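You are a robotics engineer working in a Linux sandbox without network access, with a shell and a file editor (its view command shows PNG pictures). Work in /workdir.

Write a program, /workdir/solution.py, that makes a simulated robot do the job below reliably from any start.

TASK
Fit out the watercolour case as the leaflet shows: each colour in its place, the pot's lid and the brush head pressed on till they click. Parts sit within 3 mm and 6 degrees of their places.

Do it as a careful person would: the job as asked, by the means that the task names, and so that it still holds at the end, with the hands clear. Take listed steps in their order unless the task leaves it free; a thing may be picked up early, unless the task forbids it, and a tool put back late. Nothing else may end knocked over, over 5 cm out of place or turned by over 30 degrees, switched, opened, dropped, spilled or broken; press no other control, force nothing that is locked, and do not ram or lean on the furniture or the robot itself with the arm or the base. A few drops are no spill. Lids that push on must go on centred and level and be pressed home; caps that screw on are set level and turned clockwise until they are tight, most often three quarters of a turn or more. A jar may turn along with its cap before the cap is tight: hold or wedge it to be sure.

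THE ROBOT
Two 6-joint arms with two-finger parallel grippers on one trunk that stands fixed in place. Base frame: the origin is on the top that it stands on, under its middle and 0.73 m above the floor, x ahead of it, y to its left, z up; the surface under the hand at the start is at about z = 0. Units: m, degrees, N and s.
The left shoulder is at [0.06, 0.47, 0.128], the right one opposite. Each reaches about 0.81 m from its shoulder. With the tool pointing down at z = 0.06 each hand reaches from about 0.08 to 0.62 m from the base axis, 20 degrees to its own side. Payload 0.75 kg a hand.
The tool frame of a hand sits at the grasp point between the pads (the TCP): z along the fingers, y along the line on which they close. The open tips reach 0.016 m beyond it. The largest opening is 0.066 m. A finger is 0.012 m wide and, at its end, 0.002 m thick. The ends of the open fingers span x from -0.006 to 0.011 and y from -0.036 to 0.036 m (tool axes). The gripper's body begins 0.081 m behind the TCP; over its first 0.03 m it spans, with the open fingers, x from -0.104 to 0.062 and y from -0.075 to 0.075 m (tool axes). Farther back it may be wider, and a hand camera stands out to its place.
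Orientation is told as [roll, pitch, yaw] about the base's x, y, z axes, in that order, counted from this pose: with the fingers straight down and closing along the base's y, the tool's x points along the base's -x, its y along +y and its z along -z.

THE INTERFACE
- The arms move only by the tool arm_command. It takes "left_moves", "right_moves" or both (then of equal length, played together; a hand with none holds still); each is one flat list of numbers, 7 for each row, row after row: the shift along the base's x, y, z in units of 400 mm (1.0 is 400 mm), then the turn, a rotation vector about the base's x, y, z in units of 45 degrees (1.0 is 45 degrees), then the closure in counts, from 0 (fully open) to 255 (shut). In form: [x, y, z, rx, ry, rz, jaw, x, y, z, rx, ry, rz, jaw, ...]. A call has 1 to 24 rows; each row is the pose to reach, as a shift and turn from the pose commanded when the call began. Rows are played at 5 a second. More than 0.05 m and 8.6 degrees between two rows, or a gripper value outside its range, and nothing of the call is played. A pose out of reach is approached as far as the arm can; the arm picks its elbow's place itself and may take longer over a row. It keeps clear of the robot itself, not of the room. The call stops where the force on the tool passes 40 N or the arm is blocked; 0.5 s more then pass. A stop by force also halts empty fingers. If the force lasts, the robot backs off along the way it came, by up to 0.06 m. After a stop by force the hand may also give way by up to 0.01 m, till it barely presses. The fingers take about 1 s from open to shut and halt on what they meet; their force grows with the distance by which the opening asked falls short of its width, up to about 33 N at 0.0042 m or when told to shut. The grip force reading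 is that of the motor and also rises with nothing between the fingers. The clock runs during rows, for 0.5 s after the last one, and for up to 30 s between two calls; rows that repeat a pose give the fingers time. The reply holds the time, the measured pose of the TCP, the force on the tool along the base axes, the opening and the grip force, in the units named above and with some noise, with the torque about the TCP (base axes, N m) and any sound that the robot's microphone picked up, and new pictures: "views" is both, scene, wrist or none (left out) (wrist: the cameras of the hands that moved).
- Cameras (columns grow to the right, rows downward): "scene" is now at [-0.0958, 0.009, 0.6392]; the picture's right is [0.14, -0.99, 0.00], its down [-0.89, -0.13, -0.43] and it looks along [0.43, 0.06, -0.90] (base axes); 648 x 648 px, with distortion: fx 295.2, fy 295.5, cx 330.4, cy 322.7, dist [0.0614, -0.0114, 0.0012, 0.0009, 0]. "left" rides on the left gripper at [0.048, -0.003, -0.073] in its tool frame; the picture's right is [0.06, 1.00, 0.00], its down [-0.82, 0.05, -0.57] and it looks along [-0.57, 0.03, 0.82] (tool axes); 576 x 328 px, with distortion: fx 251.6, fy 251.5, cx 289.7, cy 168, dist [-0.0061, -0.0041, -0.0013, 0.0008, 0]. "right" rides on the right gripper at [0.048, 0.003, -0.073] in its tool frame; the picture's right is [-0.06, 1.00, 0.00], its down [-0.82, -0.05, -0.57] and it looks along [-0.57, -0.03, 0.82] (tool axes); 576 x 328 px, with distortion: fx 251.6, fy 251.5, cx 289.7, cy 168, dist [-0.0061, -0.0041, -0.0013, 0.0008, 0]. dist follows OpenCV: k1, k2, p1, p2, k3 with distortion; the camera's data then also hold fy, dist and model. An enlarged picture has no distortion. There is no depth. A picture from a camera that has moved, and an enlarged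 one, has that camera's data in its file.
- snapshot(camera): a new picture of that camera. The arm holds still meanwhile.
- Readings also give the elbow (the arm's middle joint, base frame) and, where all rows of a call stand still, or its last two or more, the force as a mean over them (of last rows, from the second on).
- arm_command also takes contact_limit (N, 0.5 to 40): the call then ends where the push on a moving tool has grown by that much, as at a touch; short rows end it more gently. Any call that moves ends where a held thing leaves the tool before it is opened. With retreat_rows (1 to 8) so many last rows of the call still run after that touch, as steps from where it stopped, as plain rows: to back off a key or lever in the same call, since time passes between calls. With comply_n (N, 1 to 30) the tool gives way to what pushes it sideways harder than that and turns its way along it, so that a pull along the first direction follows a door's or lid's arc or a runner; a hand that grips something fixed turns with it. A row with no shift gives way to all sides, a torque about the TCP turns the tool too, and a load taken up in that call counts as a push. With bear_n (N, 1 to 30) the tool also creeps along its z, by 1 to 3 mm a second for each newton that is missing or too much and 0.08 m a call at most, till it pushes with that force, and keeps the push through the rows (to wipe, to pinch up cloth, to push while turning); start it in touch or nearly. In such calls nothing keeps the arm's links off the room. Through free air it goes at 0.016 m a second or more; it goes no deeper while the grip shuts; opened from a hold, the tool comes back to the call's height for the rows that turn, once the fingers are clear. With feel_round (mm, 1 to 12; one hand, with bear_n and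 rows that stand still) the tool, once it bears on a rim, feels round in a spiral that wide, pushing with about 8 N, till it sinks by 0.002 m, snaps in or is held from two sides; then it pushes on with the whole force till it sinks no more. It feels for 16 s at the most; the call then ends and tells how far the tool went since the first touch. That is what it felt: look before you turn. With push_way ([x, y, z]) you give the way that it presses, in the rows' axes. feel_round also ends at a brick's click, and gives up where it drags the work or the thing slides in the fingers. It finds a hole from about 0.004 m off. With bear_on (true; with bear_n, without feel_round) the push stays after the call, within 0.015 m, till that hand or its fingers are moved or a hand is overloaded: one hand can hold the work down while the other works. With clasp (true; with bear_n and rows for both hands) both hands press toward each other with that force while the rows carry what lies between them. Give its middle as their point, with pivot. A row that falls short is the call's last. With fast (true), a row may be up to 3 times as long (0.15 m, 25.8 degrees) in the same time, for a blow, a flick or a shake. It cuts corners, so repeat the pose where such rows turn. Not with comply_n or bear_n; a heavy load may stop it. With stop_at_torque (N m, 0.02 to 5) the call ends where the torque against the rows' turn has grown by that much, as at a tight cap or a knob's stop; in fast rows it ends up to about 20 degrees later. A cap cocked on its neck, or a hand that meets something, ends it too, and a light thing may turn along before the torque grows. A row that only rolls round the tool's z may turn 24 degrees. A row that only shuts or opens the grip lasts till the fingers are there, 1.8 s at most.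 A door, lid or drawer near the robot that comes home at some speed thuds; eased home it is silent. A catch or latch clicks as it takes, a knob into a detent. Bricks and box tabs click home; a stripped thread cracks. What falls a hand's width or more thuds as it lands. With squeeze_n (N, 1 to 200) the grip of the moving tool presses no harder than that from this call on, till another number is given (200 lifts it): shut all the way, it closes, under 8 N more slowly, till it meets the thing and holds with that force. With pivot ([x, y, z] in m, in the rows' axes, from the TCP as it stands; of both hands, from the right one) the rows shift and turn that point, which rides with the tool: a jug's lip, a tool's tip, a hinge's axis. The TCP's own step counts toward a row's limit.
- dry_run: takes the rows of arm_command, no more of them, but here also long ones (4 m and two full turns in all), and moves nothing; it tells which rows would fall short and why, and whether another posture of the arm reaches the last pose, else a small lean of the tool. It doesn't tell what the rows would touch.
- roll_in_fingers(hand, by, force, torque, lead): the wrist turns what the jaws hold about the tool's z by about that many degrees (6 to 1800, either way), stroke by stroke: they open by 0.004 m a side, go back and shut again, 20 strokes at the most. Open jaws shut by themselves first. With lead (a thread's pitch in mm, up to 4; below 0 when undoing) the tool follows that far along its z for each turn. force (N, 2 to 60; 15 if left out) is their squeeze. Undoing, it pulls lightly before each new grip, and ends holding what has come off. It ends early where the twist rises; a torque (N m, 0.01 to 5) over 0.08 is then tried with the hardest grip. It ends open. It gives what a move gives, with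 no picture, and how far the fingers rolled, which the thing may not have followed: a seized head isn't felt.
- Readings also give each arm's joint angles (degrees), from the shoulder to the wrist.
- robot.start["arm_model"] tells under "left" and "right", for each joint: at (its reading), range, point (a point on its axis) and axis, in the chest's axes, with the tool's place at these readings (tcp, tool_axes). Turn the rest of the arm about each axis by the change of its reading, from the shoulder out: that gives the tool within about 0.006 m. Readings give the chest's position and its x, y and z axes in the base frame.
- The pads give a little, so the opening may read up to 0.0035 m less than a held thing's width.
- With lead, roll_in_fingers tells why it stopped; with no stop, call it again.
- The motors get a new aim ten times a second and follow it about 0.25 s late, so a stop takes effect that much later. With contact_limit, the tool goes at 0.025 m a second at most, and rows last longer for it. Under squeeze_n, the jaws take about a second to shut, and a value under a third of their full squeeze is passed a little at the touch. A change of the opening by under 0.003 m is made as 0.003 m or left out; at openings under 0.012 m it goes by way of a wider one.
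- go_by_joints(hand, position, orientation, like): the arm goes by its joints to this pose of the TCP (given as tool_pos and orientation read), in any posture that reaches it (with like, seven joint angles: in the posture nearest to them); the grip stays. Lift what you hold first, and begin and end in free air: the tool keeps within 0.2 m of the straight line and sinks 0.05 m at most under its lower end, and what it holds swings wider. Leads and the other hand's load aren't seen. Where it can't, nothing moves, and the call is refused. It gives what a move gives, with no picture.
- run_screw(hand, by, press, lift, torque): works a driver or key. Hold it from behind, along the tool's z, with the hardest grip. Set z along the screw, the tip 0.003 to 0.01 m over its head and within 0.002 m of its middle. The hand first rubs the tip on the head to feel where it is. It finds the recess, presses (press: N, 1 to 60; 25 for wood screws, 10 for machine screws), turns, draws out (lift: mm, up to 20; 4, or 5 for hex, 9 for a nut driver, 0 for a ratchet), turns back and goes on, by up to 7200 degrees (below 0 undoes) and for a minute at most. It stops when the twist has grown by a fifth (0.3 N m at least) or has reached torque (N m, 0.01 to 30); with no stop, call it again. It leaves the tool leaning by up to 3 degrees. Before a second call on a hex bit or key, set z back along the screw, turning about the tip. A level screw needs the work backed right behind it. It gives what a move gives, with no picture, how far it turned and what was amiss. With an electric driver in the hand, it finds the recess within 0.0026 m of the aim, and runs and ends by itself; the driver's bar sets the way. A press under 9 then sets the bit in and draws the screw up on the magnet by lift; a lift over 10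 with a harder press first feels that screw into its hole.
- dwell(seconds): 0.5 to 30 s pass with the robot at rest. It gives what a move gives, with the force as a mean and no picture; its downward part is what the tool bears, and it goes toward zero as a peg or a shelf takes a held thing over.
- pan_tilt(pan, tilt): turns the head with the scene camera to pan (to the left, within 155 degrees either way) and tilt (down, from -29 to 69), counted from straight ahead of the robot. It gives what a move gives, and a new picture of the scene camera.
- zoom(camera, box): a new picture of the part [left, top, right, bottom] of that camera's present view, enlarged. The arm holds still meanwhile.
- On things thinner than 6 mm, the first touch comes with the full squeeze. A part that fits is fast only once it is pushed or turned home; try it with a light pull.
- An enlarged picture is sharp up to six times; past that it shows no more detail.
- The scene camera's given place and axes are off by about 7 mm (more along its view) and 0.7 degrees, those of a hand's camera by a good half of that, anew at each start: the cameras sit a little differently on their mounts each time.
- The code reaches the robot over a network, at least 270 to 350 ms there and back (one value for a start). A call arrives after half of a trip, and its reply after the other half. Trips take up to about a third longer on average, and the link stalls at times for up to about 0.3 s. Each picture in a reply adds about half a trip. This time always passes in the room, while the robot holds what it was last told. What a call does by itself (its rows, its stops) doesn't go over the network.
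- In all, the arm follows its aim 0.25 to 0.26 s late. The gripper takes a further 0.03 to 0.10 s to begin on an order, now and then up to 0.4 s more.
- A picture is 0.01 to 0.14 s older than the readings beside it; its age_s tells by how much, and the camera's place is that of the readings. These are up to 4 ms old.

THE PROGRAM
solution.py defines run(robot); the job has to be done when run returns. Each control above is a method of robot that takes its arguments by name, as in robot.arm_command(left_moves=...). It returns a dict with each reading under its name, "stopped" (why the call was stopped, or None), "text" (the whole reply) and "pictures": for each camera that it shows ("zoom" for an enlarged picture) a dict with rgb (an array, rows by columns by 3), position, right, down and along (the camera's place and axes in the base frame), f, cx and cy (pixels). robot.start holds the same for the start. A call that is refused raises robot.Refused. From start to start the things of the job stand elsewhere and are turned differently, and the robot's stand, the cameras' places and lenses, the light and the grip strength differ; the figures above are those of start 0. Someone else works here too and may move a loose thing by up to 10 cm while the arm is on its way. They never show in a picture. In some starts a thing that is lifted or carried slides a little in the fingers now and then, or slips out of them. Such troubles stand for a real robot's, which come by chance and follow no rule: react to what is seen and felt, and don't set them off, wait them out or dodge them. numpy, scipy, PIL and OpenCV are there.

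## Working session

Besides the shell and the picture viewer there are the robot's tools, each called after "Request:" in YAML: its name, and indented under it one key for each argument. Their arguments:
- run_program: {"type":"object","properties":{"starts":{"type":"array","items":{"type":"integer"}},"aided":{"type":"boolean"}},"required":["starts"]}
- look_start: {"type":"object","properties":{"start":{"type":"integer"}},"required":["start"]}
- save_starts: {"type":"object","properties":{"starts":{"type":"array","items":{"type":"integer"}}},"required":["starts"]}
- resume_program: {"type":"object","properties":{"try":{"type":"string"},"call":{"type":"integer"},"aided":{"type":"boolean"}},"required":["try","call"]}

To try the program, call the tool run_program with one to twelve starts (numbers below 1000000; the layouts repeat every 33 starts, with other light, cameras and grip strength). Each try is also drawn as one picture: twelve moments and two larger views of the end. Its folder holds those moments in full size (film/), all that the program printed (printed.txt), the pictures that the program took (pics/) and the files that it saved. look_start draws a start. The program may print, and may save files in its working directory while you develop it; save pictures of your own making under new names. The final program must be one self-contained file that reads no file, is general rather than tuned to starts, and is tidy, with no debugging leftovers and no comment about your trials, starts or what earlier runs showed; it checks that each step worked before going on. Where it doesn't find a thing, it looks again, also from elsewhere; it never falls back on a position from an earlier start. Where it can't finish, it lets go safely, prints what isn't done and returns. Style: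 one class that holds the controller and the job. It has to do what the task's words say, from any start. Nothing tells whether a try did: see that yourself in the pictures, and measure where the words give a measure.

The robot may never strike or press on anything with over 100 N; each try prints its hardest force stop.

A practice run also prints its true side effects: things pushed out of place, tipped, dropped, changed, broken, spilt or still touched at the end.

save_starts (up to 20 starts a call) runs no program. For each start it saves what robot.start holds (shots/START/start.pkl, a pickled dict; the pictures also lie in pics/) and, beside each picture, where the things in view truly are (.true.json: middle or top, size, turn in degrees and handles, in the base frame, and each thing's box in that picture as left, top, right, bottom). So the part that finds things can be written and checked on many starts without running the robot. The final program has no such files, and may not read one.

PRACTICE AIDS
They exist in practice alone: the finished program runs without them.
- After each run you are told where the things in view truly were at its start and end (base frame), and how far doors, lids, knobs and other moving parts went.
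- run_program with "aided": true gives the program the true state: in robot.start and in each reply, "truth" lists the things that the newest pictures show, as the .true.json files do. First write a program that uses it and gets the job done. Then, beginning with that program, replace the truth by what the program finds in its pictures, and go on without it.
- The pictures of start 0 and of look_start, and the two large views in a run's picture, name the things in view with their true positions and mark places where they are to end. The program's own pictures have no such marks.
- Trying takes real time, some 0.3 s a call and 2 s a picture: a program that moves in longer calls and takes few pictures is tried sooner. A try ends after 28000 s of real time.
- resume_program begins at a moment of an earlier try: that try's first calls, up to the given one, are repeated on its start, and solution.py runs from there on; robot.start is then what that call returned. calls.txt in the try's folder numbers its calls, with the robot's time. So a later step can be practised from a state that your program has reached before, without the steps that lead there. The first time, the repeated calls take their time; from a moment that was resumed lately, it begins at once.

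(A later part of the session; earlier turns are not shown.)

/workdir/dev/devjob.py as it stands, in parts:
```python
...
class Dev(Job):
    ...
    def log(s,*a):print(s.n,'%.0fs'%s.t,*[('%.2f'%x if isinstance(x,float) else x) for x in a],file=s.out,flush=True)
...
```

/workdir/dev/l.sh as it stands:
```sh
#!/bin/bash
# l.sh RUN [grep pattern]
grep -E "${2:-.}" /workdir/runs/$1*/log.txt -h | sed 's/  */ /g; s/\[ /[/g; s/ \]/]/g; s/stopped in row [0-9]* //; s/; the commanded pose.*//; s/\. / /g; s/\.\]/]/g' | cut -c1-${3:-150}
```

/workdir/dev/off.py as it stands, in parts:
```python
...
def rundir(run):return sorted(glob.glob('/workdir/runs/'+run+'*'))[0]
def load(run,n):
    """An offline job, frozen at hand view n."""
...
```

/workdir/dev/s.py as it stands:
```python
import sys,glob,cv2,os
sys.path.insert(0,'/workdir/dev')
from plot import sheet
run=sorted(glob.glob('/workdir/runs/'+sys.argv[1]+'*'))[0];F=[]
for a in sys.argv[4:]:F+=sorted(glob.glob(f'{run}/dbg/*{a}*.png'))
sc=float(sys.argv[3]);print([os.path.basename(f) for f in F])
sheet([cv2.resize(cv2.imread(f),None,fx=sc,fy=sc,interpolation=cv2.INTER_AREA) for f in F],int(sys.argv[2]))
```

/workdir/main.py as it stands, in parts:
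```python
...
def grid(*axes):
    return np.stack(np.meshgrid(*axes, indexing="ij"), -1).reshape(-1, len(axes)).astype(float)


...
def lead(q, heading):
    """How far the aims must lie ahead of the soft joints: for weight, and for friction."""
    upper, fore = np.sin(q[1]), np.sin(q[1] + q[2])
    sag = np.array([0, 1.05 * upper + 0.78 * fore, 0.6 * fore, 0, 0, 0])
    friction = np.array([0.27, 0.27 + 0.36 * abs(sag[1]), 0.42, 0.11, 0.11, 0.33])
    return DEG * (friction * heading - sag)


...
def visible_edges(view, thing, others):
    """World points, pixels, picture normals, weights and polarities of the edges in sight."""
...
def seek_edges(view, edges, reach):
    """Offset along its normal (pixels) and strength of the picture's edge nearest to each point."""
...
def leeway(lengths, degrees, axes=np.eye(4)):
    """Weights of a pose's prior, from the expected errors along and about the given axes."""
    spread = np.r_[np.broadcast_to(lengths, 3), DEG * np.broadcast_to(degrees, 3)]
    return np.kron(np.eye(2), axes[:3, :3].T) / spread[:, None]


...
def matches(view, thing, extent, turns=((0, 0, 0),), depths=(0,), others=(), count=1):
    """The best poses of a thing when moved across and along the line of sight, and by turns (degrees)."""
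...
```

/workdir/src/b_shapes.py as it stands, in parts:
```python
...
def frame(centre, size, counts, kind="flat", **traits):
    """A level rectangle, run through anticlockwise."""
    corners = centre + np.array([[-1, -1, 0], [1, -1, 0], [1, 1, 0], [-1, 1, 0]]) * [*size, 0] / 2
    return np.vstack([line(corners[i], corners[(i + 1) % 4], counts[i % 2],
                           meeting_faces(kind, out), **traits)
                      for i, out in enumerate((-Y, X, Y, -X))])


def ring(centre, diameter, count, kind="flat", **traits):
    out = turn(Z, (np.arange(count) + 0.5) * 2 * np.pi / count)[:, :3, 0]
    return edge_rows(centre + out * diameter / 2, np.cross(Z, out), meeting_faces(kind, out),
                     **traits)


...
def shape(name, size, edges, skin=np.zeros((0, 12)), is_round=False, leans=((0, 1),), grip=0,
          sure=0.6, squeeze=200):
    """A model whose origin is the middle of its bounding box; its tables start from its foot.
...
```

```bash
cd /workdir; for s in 1 3 4; do echo "--- $s"; dev/l.sh 025_start$s . 125 | grep -v "inspect.*\[\]$" | head -42; done
```

```text
--- 1
16 109s survey [('stand', 0.55), ('pan', 0.65), ('pan', 0.64)] missing []
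16 109s == plan block left final 1.15 lean [0 0] [213 135 23] [308 88 38]
17 140s refind 0.82 [1.28 0.39 -0.74 -0.12 -0.06 0.11]
17 151s took 27.00 32.00
18 155s grasp 0.50 [1.09 0.09 -0.01 0.01 -2.16 -0.08]
19 155s reg 0.46 0.46 [-0.35 0.11 -1.21 0.17 0.04 0.16]
20 158s grasp 0.45 [0.04 0.01 0.07 -0.04 -0.66 -0.09]
21 158s reg 0.50 0.50 [-0.18 -0.01 -0.85 0.09 0.07 0.15]
21 166s plunge False 5 h 2.9 [-0.3 -0.2 -0.1 0.4 -0.2] -> [0.9 -0.2 5.6] f [-2 4 4]
22 166s grasp 0.56 [-1.33 0.36 -0.6 0.04 -1.42 0.16]
23 166s reg 0.52 0.52 [-0.17 -0.21 -1.12 0.09 0.07 0.16]
23 174s plunge True 4 h 3.4 [0.3 -0.2 0.1 -0.1 0] -> [0.5 0.5 4] f [-2 2 3]
23 176s lower 0.00 [0.52 0.43 4.03 0.08] -> [0.96 0.3 2.15 0.09 -0.02 -0.01] f [0 -2 9]
23 178s lower -4.00 [0.96 0.3 2.15 -0.01] -> [0.97 -0.88 -0.6 -0.41 -0.11 0.09] f [1 -1 5]
24 184s reg 0.46 0.46 [-0.1 0.28 -0.81 0.16 0.03 0.06]
25 184s CHECK block True 0.82 [1.04 -0.07 1.14 0.17 0.05 0.06]
25 184s == plan pot right final 1.75 lean [15 15] [321 -238 35] [417 -18 45]
26 195s refind 0.83 [-2.34 2.67 -0.25 0.54 0.66 -0.06]
26 207s took 40.90 42.00
27 212s grasp 0.72 [-0.87 0.02 -0.1 -0.1 -0.24 0.03]
28 212s reg 0.51 0.51 [0.77 1.66 0.43 0.03 0.09 0.05]
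29 217s grasp 0.69 [-0.09 -0 0.08 0 -0.04 -0]
30 217s reg 0.49 0.49 [0.83 1.88 0.31 -0.02 0.17 0.05]
30 237s plunge False 13 h 3.8 [-0.5 -0.4 0.2 0.6 -1.8] -> [-0.8 -0.2 12.6] f [-4 -6 5]
31 237s grasp 0.69 [-0.28 -0.05 -0.08 0.41 -3.94 -0.09]
32 237s reg 0.49 0.49 [0.75 1.74 0.38 -0.06 0.17 0]
32 259s plunge False 14 h 4.2 [-0.7 -1.5 0.1 -0.3 0.9] -> [-1.3 -0.8 10.9] f [-6 -8 5]
33 259s grasp 0.74 [-0.5 -0.07 0.37 0.17 -0.4 -0.03]
34 259s reg 0.46 0.46 [0.67 1.45 0.36 -0.05 0.18 -0.06]
34 277s plunge True 11 h 3.1 [0.1 0 0.5 -0.6 -0.2] -> [-1.1 -0.4 4.8] f [-7 -9 -2]
34 278s lower 4.50 [-1.07 -0.37 4.8 -0.2] -> [-0.53 0.46 3.9 -0.28 0.21 -0.18] f [-8 -9 -1]
34 280s lower 0.50 [-0.53 0.46 3.9 -0.18] -> [-0.47 0.16 2.6 0 -0.08 -0.1] f [6 10 1]
34 282s lower -3.50 [-0.47 0.16 2.6 -0.1] -> [-0.24 0.2 2.4 0.17 -0.19 -0.2] f [-1 -1 12]
35 289s reg 0.54 0.54 [0.73 1.41 0.52 -0.06 0.2 -0.08]
36 289s CHECK pot False 0.85 [-0.25 -0.96 2.64 -0.25 0.17 0.07]
36 289s == plan pot right final 2.12 lean [15 15] [417 -19 48] [417 -18 45]
37 293s refind 0.26 [0 0 0 0 0 0]
37 293s TROUBLE the pot is not where it was
74 625s survey [('stand', 0.57), ('pan', 0.64), ('pan', 0.62)] missing ['pot']
74 625s TROUBLE the pot is not found within reach
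110 944s survey [('stand', 0.56), ('pan', 0.65), ('pan', 0.62)] missing ['pot']
110 944s TROUBLE the pot is not found within reach
--- 3
16 112s survey [('stand', 0.51), ('handle', 0.56), ('pan', 0.66)] missing []
16 112s == plan block right final 4.95 lean [8 23] [181 -287 18] [301 43 38]
17 143s refind 0.71 [-0.72 0.61 -1.91 3 0.11 1.28]
17 153s took 44.10 50.00
17 153s TROUBLE the fingers closed to 44 mm on the block
18 159s grasp 0.64 [-0.98 0.07 1.21 0.37 0.34 -0.32]
18 164s lower -3.00 [-0.19 0.71 7.13 0.12] -> [0.09 1.08 -1.47 0.22 0.07 0.14] f [-1 2 5]
18 166s lower -6.00 [0.09 1.08 -1.47 0.14] -> [0.52 1.01 -2.38 0.24 -0.22 -0.04] f [0 1 12]
18 181s survey [('stand', 0.51), ('handle', 0.56), ('pan', 0.65)] missing []
18 181s == plan block right final 2.75 lean [7 7] [154 -255 11] [301 43 38]
19 218s refind 0.40 [3.88 1.51 -1.8 0.12 -0.18 -0.12]
19 231s took 26.60 32.00
20 235s grasp 0.48 [-2.18 0.07 0.06 -0.02 -0.13 0.05]
21 235s reg 0.53 0.53 [-0.49 1.42 0.09 0.13 -0.01 -0.04]
22 241s grasp 0.43 [-0.06 -0.1 0.3 -0.02 -0.84 -0.04]
23 241s reg 0.47 0.47 [-0.45 1.35 -0.19 0.19 -0.09 -0.06]
23 252s plunge True 6 h 2.3 [0.1 -0.5 0.2 0.4 -0.1] -> [0.1 -0.8 2] f [-4 -6 1]
23 253s lower 0.00 [0.21 -0.77 2.04 -0.05] -> [1.94 -0.46 2.07 -0.21 -0 -0.2] f [4 5 -1]
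23 255s lower -4.00 [1.94 -0.46 2.07 -0.2] -> [1.99 0.87 0.79 0.18 -0.22 -0.11] f [6 11 1]
24 261s reg 0.48 0.48 [-0.53 1.56 -0.07 0.16 -0.13 -0.02]
25 261s CHECK block True 0.81 [0.73 0.12 1.3 0.38 0.08 -0.02]
25 261s == plan pot right final 1.04 lean [7 8] [342 -212 35] [412 -61 45]
26 267s refind 0.81 [2.64 0.1 -0.35 -0.48 -0.63 0]
26 281s took 40.70 42.00
27 286s grasp 0.73 [-1.54 -0.05 0.29 -0.15 0.58 0.02]
28 286s reg 0.46 0.46 [1.5 1.12 0.38 -0.02 -0.04 -0.09]
29 288s grasp 0.71 [0.1 0.04 -0.32 -0.11 -0.13 0.01]
30 288s reg 0.47 0.47 [1.45 1.43 0.16 -0 -0.11 -0.06]
30 309s plunge False 13 h 3.6 [-0.8 -0.8 -0.1 0.8 1.6] -> [-0.2 0.1 10.3] f [1 0 5]
31 309s grasp 0.72 [-0.26 -0.02 0.09 0.03 -0.48 -0]
32 309s reg 0.40 0.40 [1.29 1.31 0.14 0.05 -0.15 -0.14]
32 314s plunge False 2 h 3.3 [-0.2 -0.1 0.3 0.2 1.6] -> [-0.2 0.5 10.1] f [2 2 7]
33 314s grasp 0.73 [0.08 0.02 0 -0.02 0.07 0]
34 314s reg 0.39 0.39 [0.96 1.27 0.05 0.08 -0.23 -0.31]
34 325s plunge False 6 h 3.6 [-0.2 -0.3 0.2 0.2 0.4] -> [1.8 1.7 13.9] f [-6 -6 5]
34 343s BEAR 10 {'feel_round': 6} 18s [-3.68 -1.95 10.59 1.84 -0.65 -0.43] f [2 -0 10] [[-0.0055, -0.0036, -0.0034]] None
35 343s grasp 0.76 [-0.9 -0.09 -1.11 0.24 -3.16 -0.02]
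36 343s reg 0.40 0.40 [1.39 0.95 0.42 0.1 -0.22 -0.05]
36 365s plunge False 14 h 1.4 [-1.1 0.8 -0.2 -0.5 -1] -> [-1 0.9 12.6] f [-6 -7 13]
36 374s STOPPED (right hand): it sank and bears again, or is held from two sides
36 374s BEAR 10 {'feel_round': 6} 9s [-5.26 -3.85 5.86 -0.92 -1.51 -0.86] f [-1 -2 11] [[-0.0045, -0.0049, -0.0071]] (right h
37 374s grasp 0.75 [-1.51 0.03 -1.76 -0.36 -15.9 -0.03]
--- 4
16 120s survey [('stand', 0.47), ('handle', 0.54), ('lid', 0.65)] missing ['pan']
16 120s == plan block right final 2.20 lean [7 7] [245 -216 23] [305 43 38]
17 158s refind 0.61 [2.08 0.37 -1.63 0.12 0.34 -0.38]
17 171s took 26.70 32.00
17 171s TROUBLE the fingers closed to 27 mm on the block
18 182s grasp 0.41 [1.33 0.02 0.24 0.05 1.24 0.04]
18 190s lower -3.00 [-0.03 -1.09 6.6 -0.09] -> [1.08 1.15 -1.75 -0.09 0.16 -0.27] f [1 -0 6]
18 191s lower -6.00 [1.08 1.15 -1.75 -0.27] -> [1.27 1.55 -2.35 -0.09 0.16 -0.27] f [0 -3 13]
18 210s survey [('stand', 0.47), ('handle', 0.55), ('lid', 0.62)] missing ['pan']
18 210s == plan block right final 2.18 lean [8 7] [247 -208 23] [305 43 38]
19 250s refind 0.39 [1.94 -0.39 -1.82 0.3 -0.24 0.05]
19 264s took 27.30 32.00
20 268s grasp 0.49 [1.02 -0.08 0.13 0.03 -0.16 -0.07]
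21 268s reg 0.54 0.54 [-0.16 0.12 -0.52 0.05 0.18 0.04]
22 271s grasp 0.45 [-0.03 -0.1 0.32 0.02 -0.86 0.01]
23 271s reg 0.52 0.52 [0.05 0.18 -0.68 0.04 0.22 0]
23 276s plunge True 2 h 2.2 [-0.4 -0.2 0.8 0.3 -0.1] -> [-0.4 0.4 4.3] f [-2 -3 2]
23 278s lower 0.00 [-0.29 0.21 4.34 -0.14] -> [1.2 0.3 2.43 0.4 0.14 -0.18] f [-4 -8 0]
23 280s lower -4.00 [1.2 0.3 2.43 -0.18] -> [1.42 0.39 0.43 0.4 0.03 -0.28] f [0 -4 8]
24 286s reg 0.61 0.61 [-0.08 0.11 -0.79 0.04 0.25 0.05]
25 286s CHECK block True 0.82 [0.27 0.23 1.11 0.46 -0.1 -0.3]
25 286s == plan pot right final 1.07 lean [8 8] [338 -287 35] [416 -60 45]
26 296s refind 0.87 [0.83 1.28 -0.39 0.78 0.2 -0.06]
26 309s took 40.90 42.00
27 314s grasp 0.75 [1.53 -0.01 -0.19 0.52 0.19 -0.07]
28 314s reg 0.43 0.43 [0.2 -0.38 -0.27 -0 0.04 -0.07]
29 317s grasp 0.75 [0.04 -0.03 -0.05 0.11 0.03 -0.01]
30 317s reg 0.48 0.48 [0.45 -0.55 -0.41 -0.06 0.09 -0.05]
30 326s plunge False 5 h 2.6 [0 0.2 -0.4 0.3 4.5] -> [-0.1 -0 10.3] f [-7 -8 4]
31 326s grasp 0.77 [-0.02 -0 -0.05 0.02 -0.1 -0]
32 326s reg 0.47 0.47 [0.44 -0.4 -0.29 -0.07 0.11 -0.02]
32 337s plunge True 6 h 3.2 [-0.1 -0.2 -0.6 0.7 1.5] -> [-0.8 -1.2 6] f [-6 -7 -1]
32 338s lower 4.50 [-0.39 -0.76 5.96 1.53] -> [0.39 -0.84 3.9 0.08 0.05 0.1] f [9 10 -1]
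32 340s lower 0.50 [0.39 -0.84 3.9 0.1] -> [0.65 -0.42 2.57 0.16 -0.16 0.2] f [1 0 6]
32 342s lower -3.50 [0.65 -0.42 2.57 0.2] -> [0.81 -0.09 2.34 0.23 -0.38 0.09] f [2 1 13]
33 349s reg 0.49 0.49 [-0.05 -0.23 0.12 -0.05 0.13 -0.15]
34 349s CHECK pot False 0.86 [0.12 0.06 2.74 -0.3 0.18 0.09]
34 349s == plan pot right final 1.27 lean [7 8] [416 -60 48] [416 -60 45]
35 354s refind 0.34 [0 0 0 0 0 0]
35 354s TROUBLE the pot is not where it was
36 401s inspect [502.68 459.56 14.03] [('pan', 0.61, array([505.04, 462.58, 13]), np.float64(0.91))]
71 697s survey [('block', 0.39), ('stand', 0.55), ('handle', 0.53), ('lid', 0.61), ('pan', 0.61)] missing ['pot']
```

```bash
cd /workdir/dev && cat > an4.py <<'EOF'
from off import *
L=pickle.load(open(rundir(sys.argv[1])+'/log.pkl','rb'));t0,t1=map(float,sys.argv[2:4])
D=[d for d in L['pics'] if t0<d['t']<t1];print(D[0]['q']/DEG)
np.set_printoptions(formatter={'float':lambda x:'%5.2f'%x})
for d in D:
    want=(d['aim']-d['q0']-lead(d['q0'],0)-d['bias'])/DEG
    print('%.0f'%d['t'],'aim',want,'dq',(d['q']-d['q0'])/DEG,'b',d['bias']/DEG)
EOF
python an4.py 025_start1 217 260; cat > geo.py <<'EOF'
from off import *
V=[]
for run in ['025_start1','025_start3','025_start4','024_start5']:
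    for n in range(2,17):
        J=load(run,n);v=J.view;seen=SimpleNamespace(shape=CASE,pose=J.case.pose)
        if n==9:continue
        seen.pose=matches(v,seen,45,grid(*[(-3,0,3)]*2,range(-8,9,2)),np.arange(-14,15,7))[0] if n in(2,3,4,10,11,12) else matches(v,seen,15,.4*grid(*[(-3,0,3)]*2,range(-8,9,2)),(-4,0,4))[0]
        fit(v,[(seen,leeway(15,5))],reaches=(8,6,5,4,3,2,2))
        if seen.match>.45:V.append((v,seen.pose))
print(len(V))
def scan(name,make,vals):
    out=[]
    for x in vals:
        m=shape('x',(189.8,271.5,22),[make(x)]);tot=0
        for v,p in V:
            e=visible_edges(v,SimpleNamespace(shape=m,pose=p),[])
            if len(e.points):o,s=seek_edges(v,e,2);tot+=(e.weights*np.exp(-.5*(o/.6)**2)*s/(s+3)).sum()
        out.append(tot)
    print(name,' '.join('%.1f:%.0f'%(a,b) for a,b in zip(vals,out)))
scan('foot',lambda h:frame((22-h)*Z,(189.8,271.5),(40,56),'foot'),np.arange(20,28,.5))
scan('far',lambda d:frame((60.8,38.2,22-d),(40,168.6),(12,44),'floor'),np.arange(2.5,7,.5))
scan('block',lambda d:frame((-57.8,12.1,22-d),(34.2,52.3),(12,18),'floor'),np.arange(4,9,.5))
scan('dish',lambda d:ring(np.array((-57.7,88.5,22-d)),51.6,50,'floor'),np.arange(3,9,.5))
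scan('pot',lambda d:ring(np.array((52.7,-92.5,22-d)),43.1,50,'floor'),np.arange(7,14,.5))
scan('board',lambda h:frame(np.array((0,0,22-h)),(320,820),(40,100)),np.arange(20,28,.5))
EOF
python geo.py
```

```text
[52.04 38.15 63.15  2.05 63.93 -8.59]
219 aim [ 0.00  0.00  0.00  0.42 -0.41 -2.22] dq [ 0.12  0.10  0.05  0.11 -0.33 -1.70] b [ 0.15  0.13 -0.27 -0.18  0.13  0.10]
221 aim [-0.00 -0.00 -0.00  0.00  0.00 -3.00] dq [-0.00  0.01 -0.02  0.08 -0.11 -2.84] b [ 0.10  0.09 -0.29 -0.10  0.14  0.02]
222 aim [ 0.00  0.00 -0.00 -0.44  0.00  5.87] dq [ 0.03 -0.02 -0.04 -0.60  0.32  5.89] b [ 0.10  0.08 -0.28 -0.13  0.18  0.09]
224 aim [-0.00  0.00  0.00  0.39 -0.30 -2.68] dq [ 0.00  0.04 -0.09  0.36 -0.42 -2.28] b [ 0.09  0.09 -0.27 -0.02  0.06 -0.05]
225 aim [ 0.00  0.00 -0.00  0.00  0.45 -2.03] dq [-0.00 -0.05  0.08 -0.17  0.54 -1.58] b [ 0.09  0.07 -0.23 -0.05  0.15 -0.08]
227 aim [-0.00  0.00 -0.00  0.00 -0.41  3.62] dq [-0.02 -0.00 -0.02 -0.05 -0.07  3.29] b [ 0.09  0.09 -0.27  0.01  0.07 -0.13]
228 aim [ 0.00  0.00  0.00  0.00 -0.33  2.47] dq [ 0.02 -0.07  0.09  0.11 -0.22  1.91] b [ 0.10  0.09 -0.26  0.03 -0.02 -0.13]
229 aim [-0.00  0.00 -0.00 -0.00  0.00 -3.67] dq [ 0.01 -0.03  0.05  0.20 -0.08 -3.37] b [ 0.09  0.12 -0.30 -0.01 -0.02 -0.04]
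231 aim [ 0.00 -0.00 -0.00  0.00  0.00 -4.53] dq [ 0.01 -0.05  0.09 -0.19 -0.02 -4.54] b [ 0.09  0.13 -0.31 -0.09  0.01 -0.03]
232 aim [ 0.00 -0.00 -0.00 -0.00 -0.23  3.82] dq [ 0.01  0.02 -0.07 -0.18  0.08  3.66] b [ 0.08  0.15 -0.35 -0.02  0.02  0.11]
234 aim [-0.00  0.00  0.00 -0.00 -0.25  3.34] dq [-0.01  0.08 -0.12  0.04 -0.24  2.97] b [ 0.08  0.14 -0.32  0.05 -0.06  0.04]
235 aim [ 0.00  0.00  0.00 -0.00  0.34 -0.00] dq [-0.02 -0.07  0.12  0.08  0.26 -0.05] b [ 0.09  0.11 -0.27  0.04 -0.02  0.06]
237 aim [-0.00  1.65  0.00 -0.00  0.00  0.00] dq [ 0.03  0.36 -0.18  0.04  0.23  0.11] b [ 0.09  0.14 -0.32  0.00 -0.03  0.08]
240 aim [-0.00 -1.03 -0.00 -0.00  0.00  0.00] dq [ 0.12 -0.15  0.09 -0.04  0.01  0.07] b [ 0.09  0.14 -0.32  0.00 -0.03  0.08]
241 aim [-0.00  0.00 -0.00 -0.35  0.00 -0.93] dq [ 0.01 -0.04 -0.03 -0.25  0.05 -0.55] b [ 0.09  0.14 -0.32  0.00 -0.03  0.08]
243 aim [ 0.00 -0.00 -0.00 -0.00 -0.00 -1.05] dq [-0.01  0.02 -0.06 -0.06  0.34 -0.66] b [ 0.09  0.16 -0.31  0.01 -0.05  0.06]
244 aim [ 0.00  0.00  0.00  0.00 -0.38  2.37] dq [-0.02 -0.03  0.01  0.09 -0.17  1.69] b [ 0.09  0.15 -0.29  0.03 -0.19  0.04]
245 aim [-0.00  0.00  0.00 -0.00 -0.21 -0.75] dq [ 0.02 -0.04  0.04 -0.05 -0.11 -0.15] b [ 0.10  0.17 -0.29  0.00 -0.23  0.18]
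247 aim [ 0.00  0.00  0.00 -0.00  0.00 -0.77] dq [-0.02  0.04 -0.09  0.12  0.06 -0.46] b [ 0.09  0.18 -0.31  0.02 -0.22  0.07]
248 aim [-0.00  0.00 -0.00 -0.00  0.00 -1.40] dq [-0.01  0.00  0.14  0.10 -0.64 -1.32] b [ 0.10  0.16 -0.27 -0.03 -0.25  0.08]
250 aim [-0.00  0.00  0.00 -0.00  0.61 -1.63] dq [-0.02 -0.05  0.27 -0.03 -0.03 -1.46] b [ 0.11  0.16 -0.33 -0.07  0.01  0.18]
251 aim [ 0.00  3.95 -7.01  0.00  7.32 -0.00] dq [ 0.02  3.01 -6.29  0.10  7.14  0.06] b [ 0.11  0.18 -0.43 -0.05  0.22  0.24]
252 aim [-0.00  0.00 -0.00  0.00 -0.57 -3.45] dq [ 0.00  0.24 -0.18 -0.00 -0.37 -2.75] b [ 0.11  0.26 -0.55 -0.10  0.25  0.22]
254 aim [-0.00 -0.00  0.00 -0.31  0.00  5.11] dq [ 0.05 -0.11  0.39 -0.24 -0.22  4.64] b [ 0.11  0.17 -0.48 -0.10  0.21  0.07]
255 aim [-0.00 -0.94 -0.00  0.00 -0.22 -2.74] dq [ 0.01 -0.32  0.04 -0.06 -0.34 -2.22] b [ 0.09  0.21 -0.64 -0.08  0.30  0.13]
257 aim [ 0.00  0.94  0.00  0.00  0.29  1.32] dq [-0.00 -0.09  0.17 -0.10  0.41  0.62] b [ 0.08  0.28 -0.66 -0.05  0.39  0.05]
259 aim [ 0.00  1.70  0.00  0.00  0.00 -0.00] dq [ 0.04  0.59 -0.20  0.13  0.14 -0.01] b [ 0.08  0.37 -0.72 -0.01  0.29  0.20]
56
foot 20.0:81 20.5:115 21.0:171 21.5:205 22.0:181 22.5:141 23.0:135 23.5:152 24.0:142 24.5:119 25.0:96 25.5:80 26.0:73 26.5:67 27.0:63 27.5:57
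far 2.5:237 3.0:401 3.5:789 4.0:1007 4.5:862 5.0:621 5.5:447 6.0:351 6.5:315
block 4.0:78 4.5:69 5.0:68 5.5:99 6.0:193 6.5:382 7.0:486 7.5:453 8.0:361 8.5:280
dish 3.0:64 3.5:48 4.0:55 4.5:95 5.0:191 5.5:336 6.0:392 6.5:328 7.0:252 7.5:198 8.0:164 8.5:151
pot 7.0:59 7.5:61 8.0:66 8.5:69 9.0:70 9.5:76 10.0:116 10.5:210 11.0:369 11.5:478 12.0:412 12.5:279 13.0:183 13.5:130
board 20.0:298 20.5:310 21.0:315 21.5:330 22.0:395 22.5:487 23.0:535 23.5:509 24.0:417 24.5:299 25.0:199 25.5:140 26.0:116 26.5:153 27.0:247 27.5:381
```

```bash
cd /workdir; dev/l.sh 025_start3 . 125 | grep -v "inspect.*\[\]$" | tail -n +43 | head -40; python dev/s.py 025_start1 2 1.0 026_refind 029_grasp 030_register 036_check 020_grasp 025_check
```

```text
38 374s reg 0.38 0.38 [1.66 0.99 0.29 0.1 -0.22 0.06]
38 380s lower 4.50 [-3.82 -3.28 7.58 -0.45] -> [-0.23 0.33 9.34 1 -0.9 -0.08] f [-10 -11 4]
39 389s reg 0.55 0.55 [2.06 1.76 0.76 0.07 -0.25 -0.02]
40 389s CHECK pot True 0.77 [0.65 -0.42 1.97 -0.38 0.62 -0]
40 389s == plan lid right final 2.34 lean [8 8] [211 -184 18] [413 -61 65]
41 398s refind 0.28 [0 0 0 0 0 0]
41 398s TROUBLE the lid is not where it was
41 410s survey [('block', 0.4), ('stand', 0.49), ('handle', 0.56), ('pan', 0.66)] missing []
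41 410s == plan lid right final 2.37 lean [8 8] [210 -184 18] [413 -61 65]
42 441s refind 0.30 [0 0 0 0 0 0]
42 441s TROUBLE the lid is not where it was
42 453s survey [('block', 0.4), ('stand', 0.5), ('handle', 0.56), ('pan', 0.66)] missing []
42 453s == plan lid right final 2.36 lean [7 8] [210 -184 18] [413 -61 65]
43 481s refind 0.48 [-0.81 2.85 -1.16 -0.03 0.32 -0.04]
43 495s took 39.50 41.00
44 499s grasp 0.73 [-0.43 0.01 0.45 -0.06 1.08 0.01]
45 499s reg 0.44 0.46 [1.37 0.89 0.43 0.08 -0.05 -0.18] base [-0.16 0.14 0]
46 504s grasp 0.68 [-0.22 -0.02 0.25 -0.07 0.04 0.01]
47 504s reg 0.42 0.62 [1.23 1.05 0.29 0.02 -0.12 -0.12] base [-0.17 -0.32 0]
47 524s plunge False 13 h 2.9 [1 1 -0.4 0.9 -0.6] -> [1.6 1.4 10.7] f [-2 -2 6]
48 524s grasp 0.69 [-0 -0.03 0.2 -0.08 0.89 0.01]
49 524s reg 0.42 0.62 [1.11 0.97 0.29 0.02 -0.16 -0.15] base [-0.03 -0.03 -0]
49 547s plunge False 14 h 4.3 [1.2 0.8 -1.1 1.4 1.5] -> [1.6 1.4 10.4] f [-3 -3 6]
50 547s grasp 0.71 [-0.02 0 0.02 -0.09 0.24 0.02]
51 547s reg 0.42 0.49 [1.07 1.08 0.24 0.01 -0.17 -0.13] base [-0.42 -0.13 0]
51 568s plunge True 14 h 0.3 [-0.6 0.5 -1.7 2.4 1.4] -> [0.4 1 5.9] f [-1 -2 2]
51 570s lower 2.00 [0.64 1.22 5.87 1.41] -> [0.63 0.01 3.63 0.24 -0.2 -0.07] f [8 9 -0]
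51 572s lower -2.00 [0.63 0.01 3.63 -0.07] -> [1 1.3 2.95 0.5 -0.49 0.23] f [2 2 8]
51 575s BEAR 30 {} 3s [4.16 6.56 -1.21 2.82 -2.43 0.47] f [-4 -4 25] [] None
52 585s reg 0.39 0.41 [0.98 0.4 0.38 -0.01 -0.18 -0.17] base [-0.66 0.38 -0]
53 585s CHECK lid False 0.36 [3.17 3.97 -2 1.8 -2.13 0.1]
53 585s == plan lid right final 2.63 lean [10 8] [414 -57 62] [411 -61 64]
54 590s refind 0.10 [0 0 0 0 0 0]
54 590s TROUBLE the lid is not where it was
54 590s END real 434 cpu 95 ['lid', 'brush handle', 'brush head']
['026_refind.png', '029_grasp.png', '030_register.png', '036_check.png', '020_grasp.png', '025_check.png']
```

View /tmp/a.png

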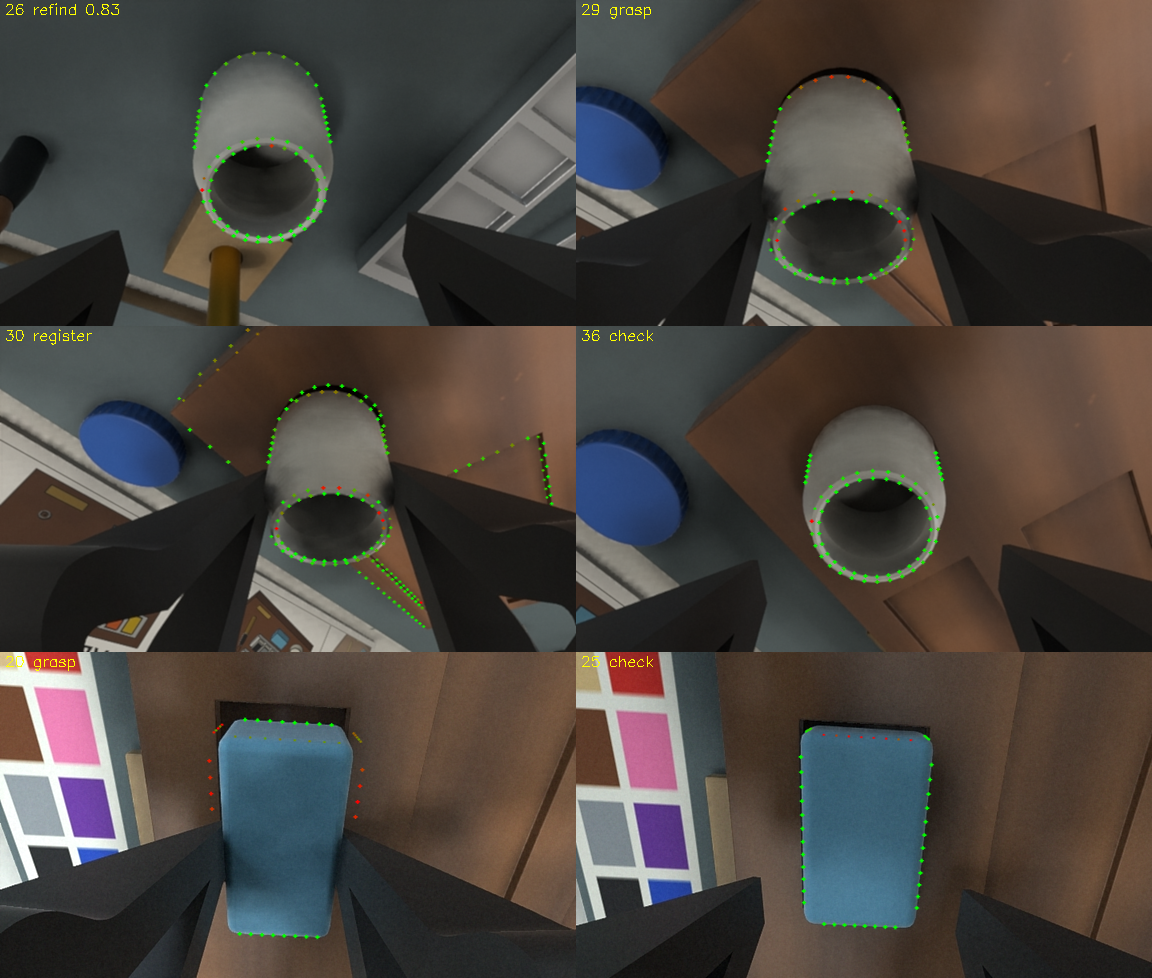

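```bash
cd /workdir; python dev/s.py 025_start3 2 1.0 041_refind 043_refind 046_grasp 047_register 052_register 053_check && cp /tmp/a.png /tmp/b.png
```

```text
['041_refind.png', '043_refind.png', '046_grasp.png', '047_register.png', '052_register.png', '053_check.png']
```

View /tmp/b.png

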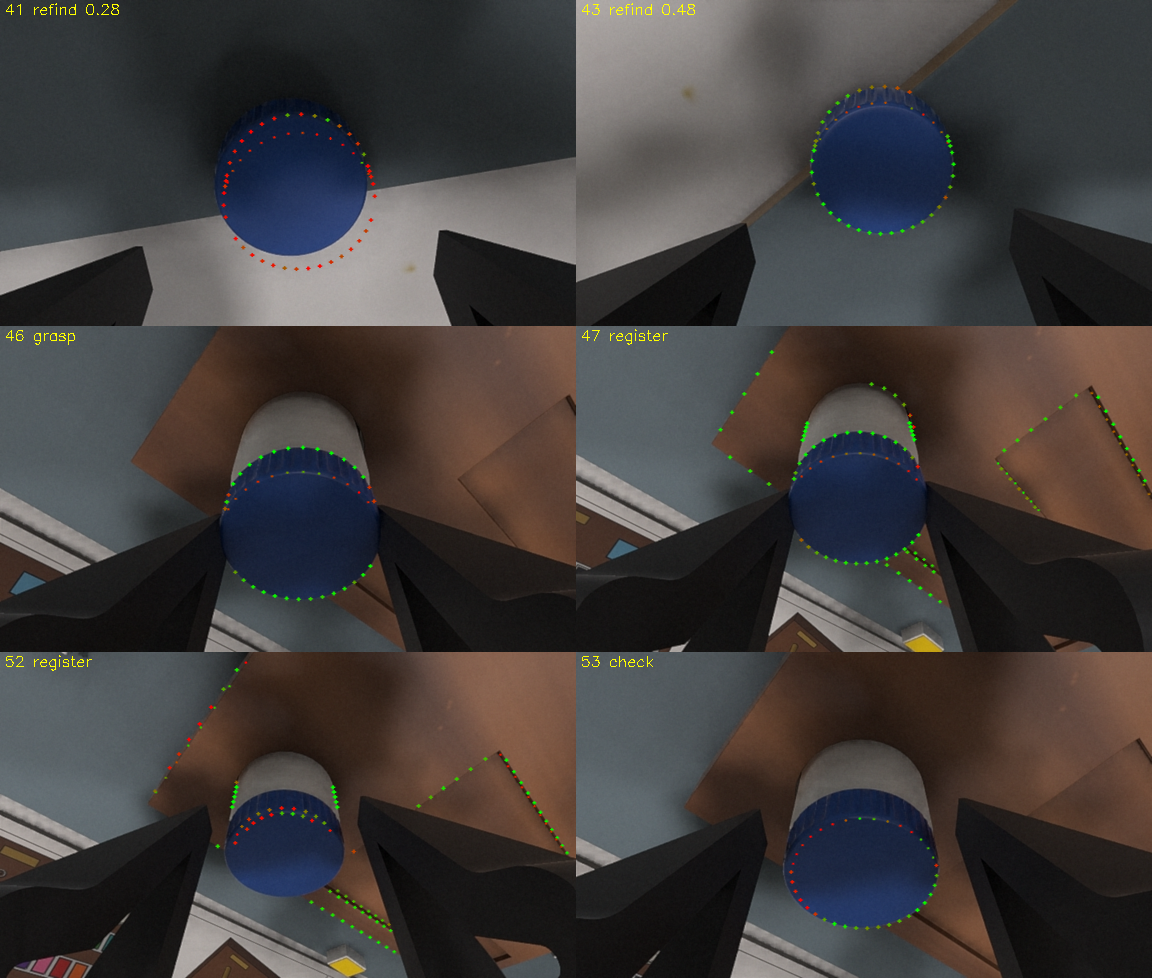

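```bash
cd /workdir; python - <<'EOF'
import json,glob,collections
C=collections.Counter()
for f in sorted(glob.glob('shots/*/pics/*.true.json'))+sorted(glob.glob('runs/*/pics/*.true.json')):
    d=json.load(open(f));L=d if isinstance(d,list) else d.get('things',d)
    for t in L:
        n=t['name'] if isinstance(t,dict) else t
        if 'pan' not in n:
            C[n]+=1
            if C[n]<3 and not any(k in n for k in('dish','block')):print(f,t)
print(C)
EOF
cat runs/025_start3/printed.txt | head -5; python -c "
from PIL import Image
im=Image.open('/workdir/runs/025_start3/film.png');print(im.size)"; ls runs/025_start3/film
```

```text
Counter({'mixing dish': 36, 'blotting block': 36})
Traceback (most recent call last):
  File "/workdir/main.py", line 1488, in run
    self.advance(place)
    ~~~~~~~~~~~~^^^^^^^
  File "/workdir/dev/devjob.py", line 43, in advance
(1280, 1000)
00_0s.png
01_22s.png
02_47s.png
03_72s.png
04_100s.png
05_147s.png
06_183s.png
07_248s.png
08_307s.png
09_381s.png
10_481s.png
11_591s.png
```

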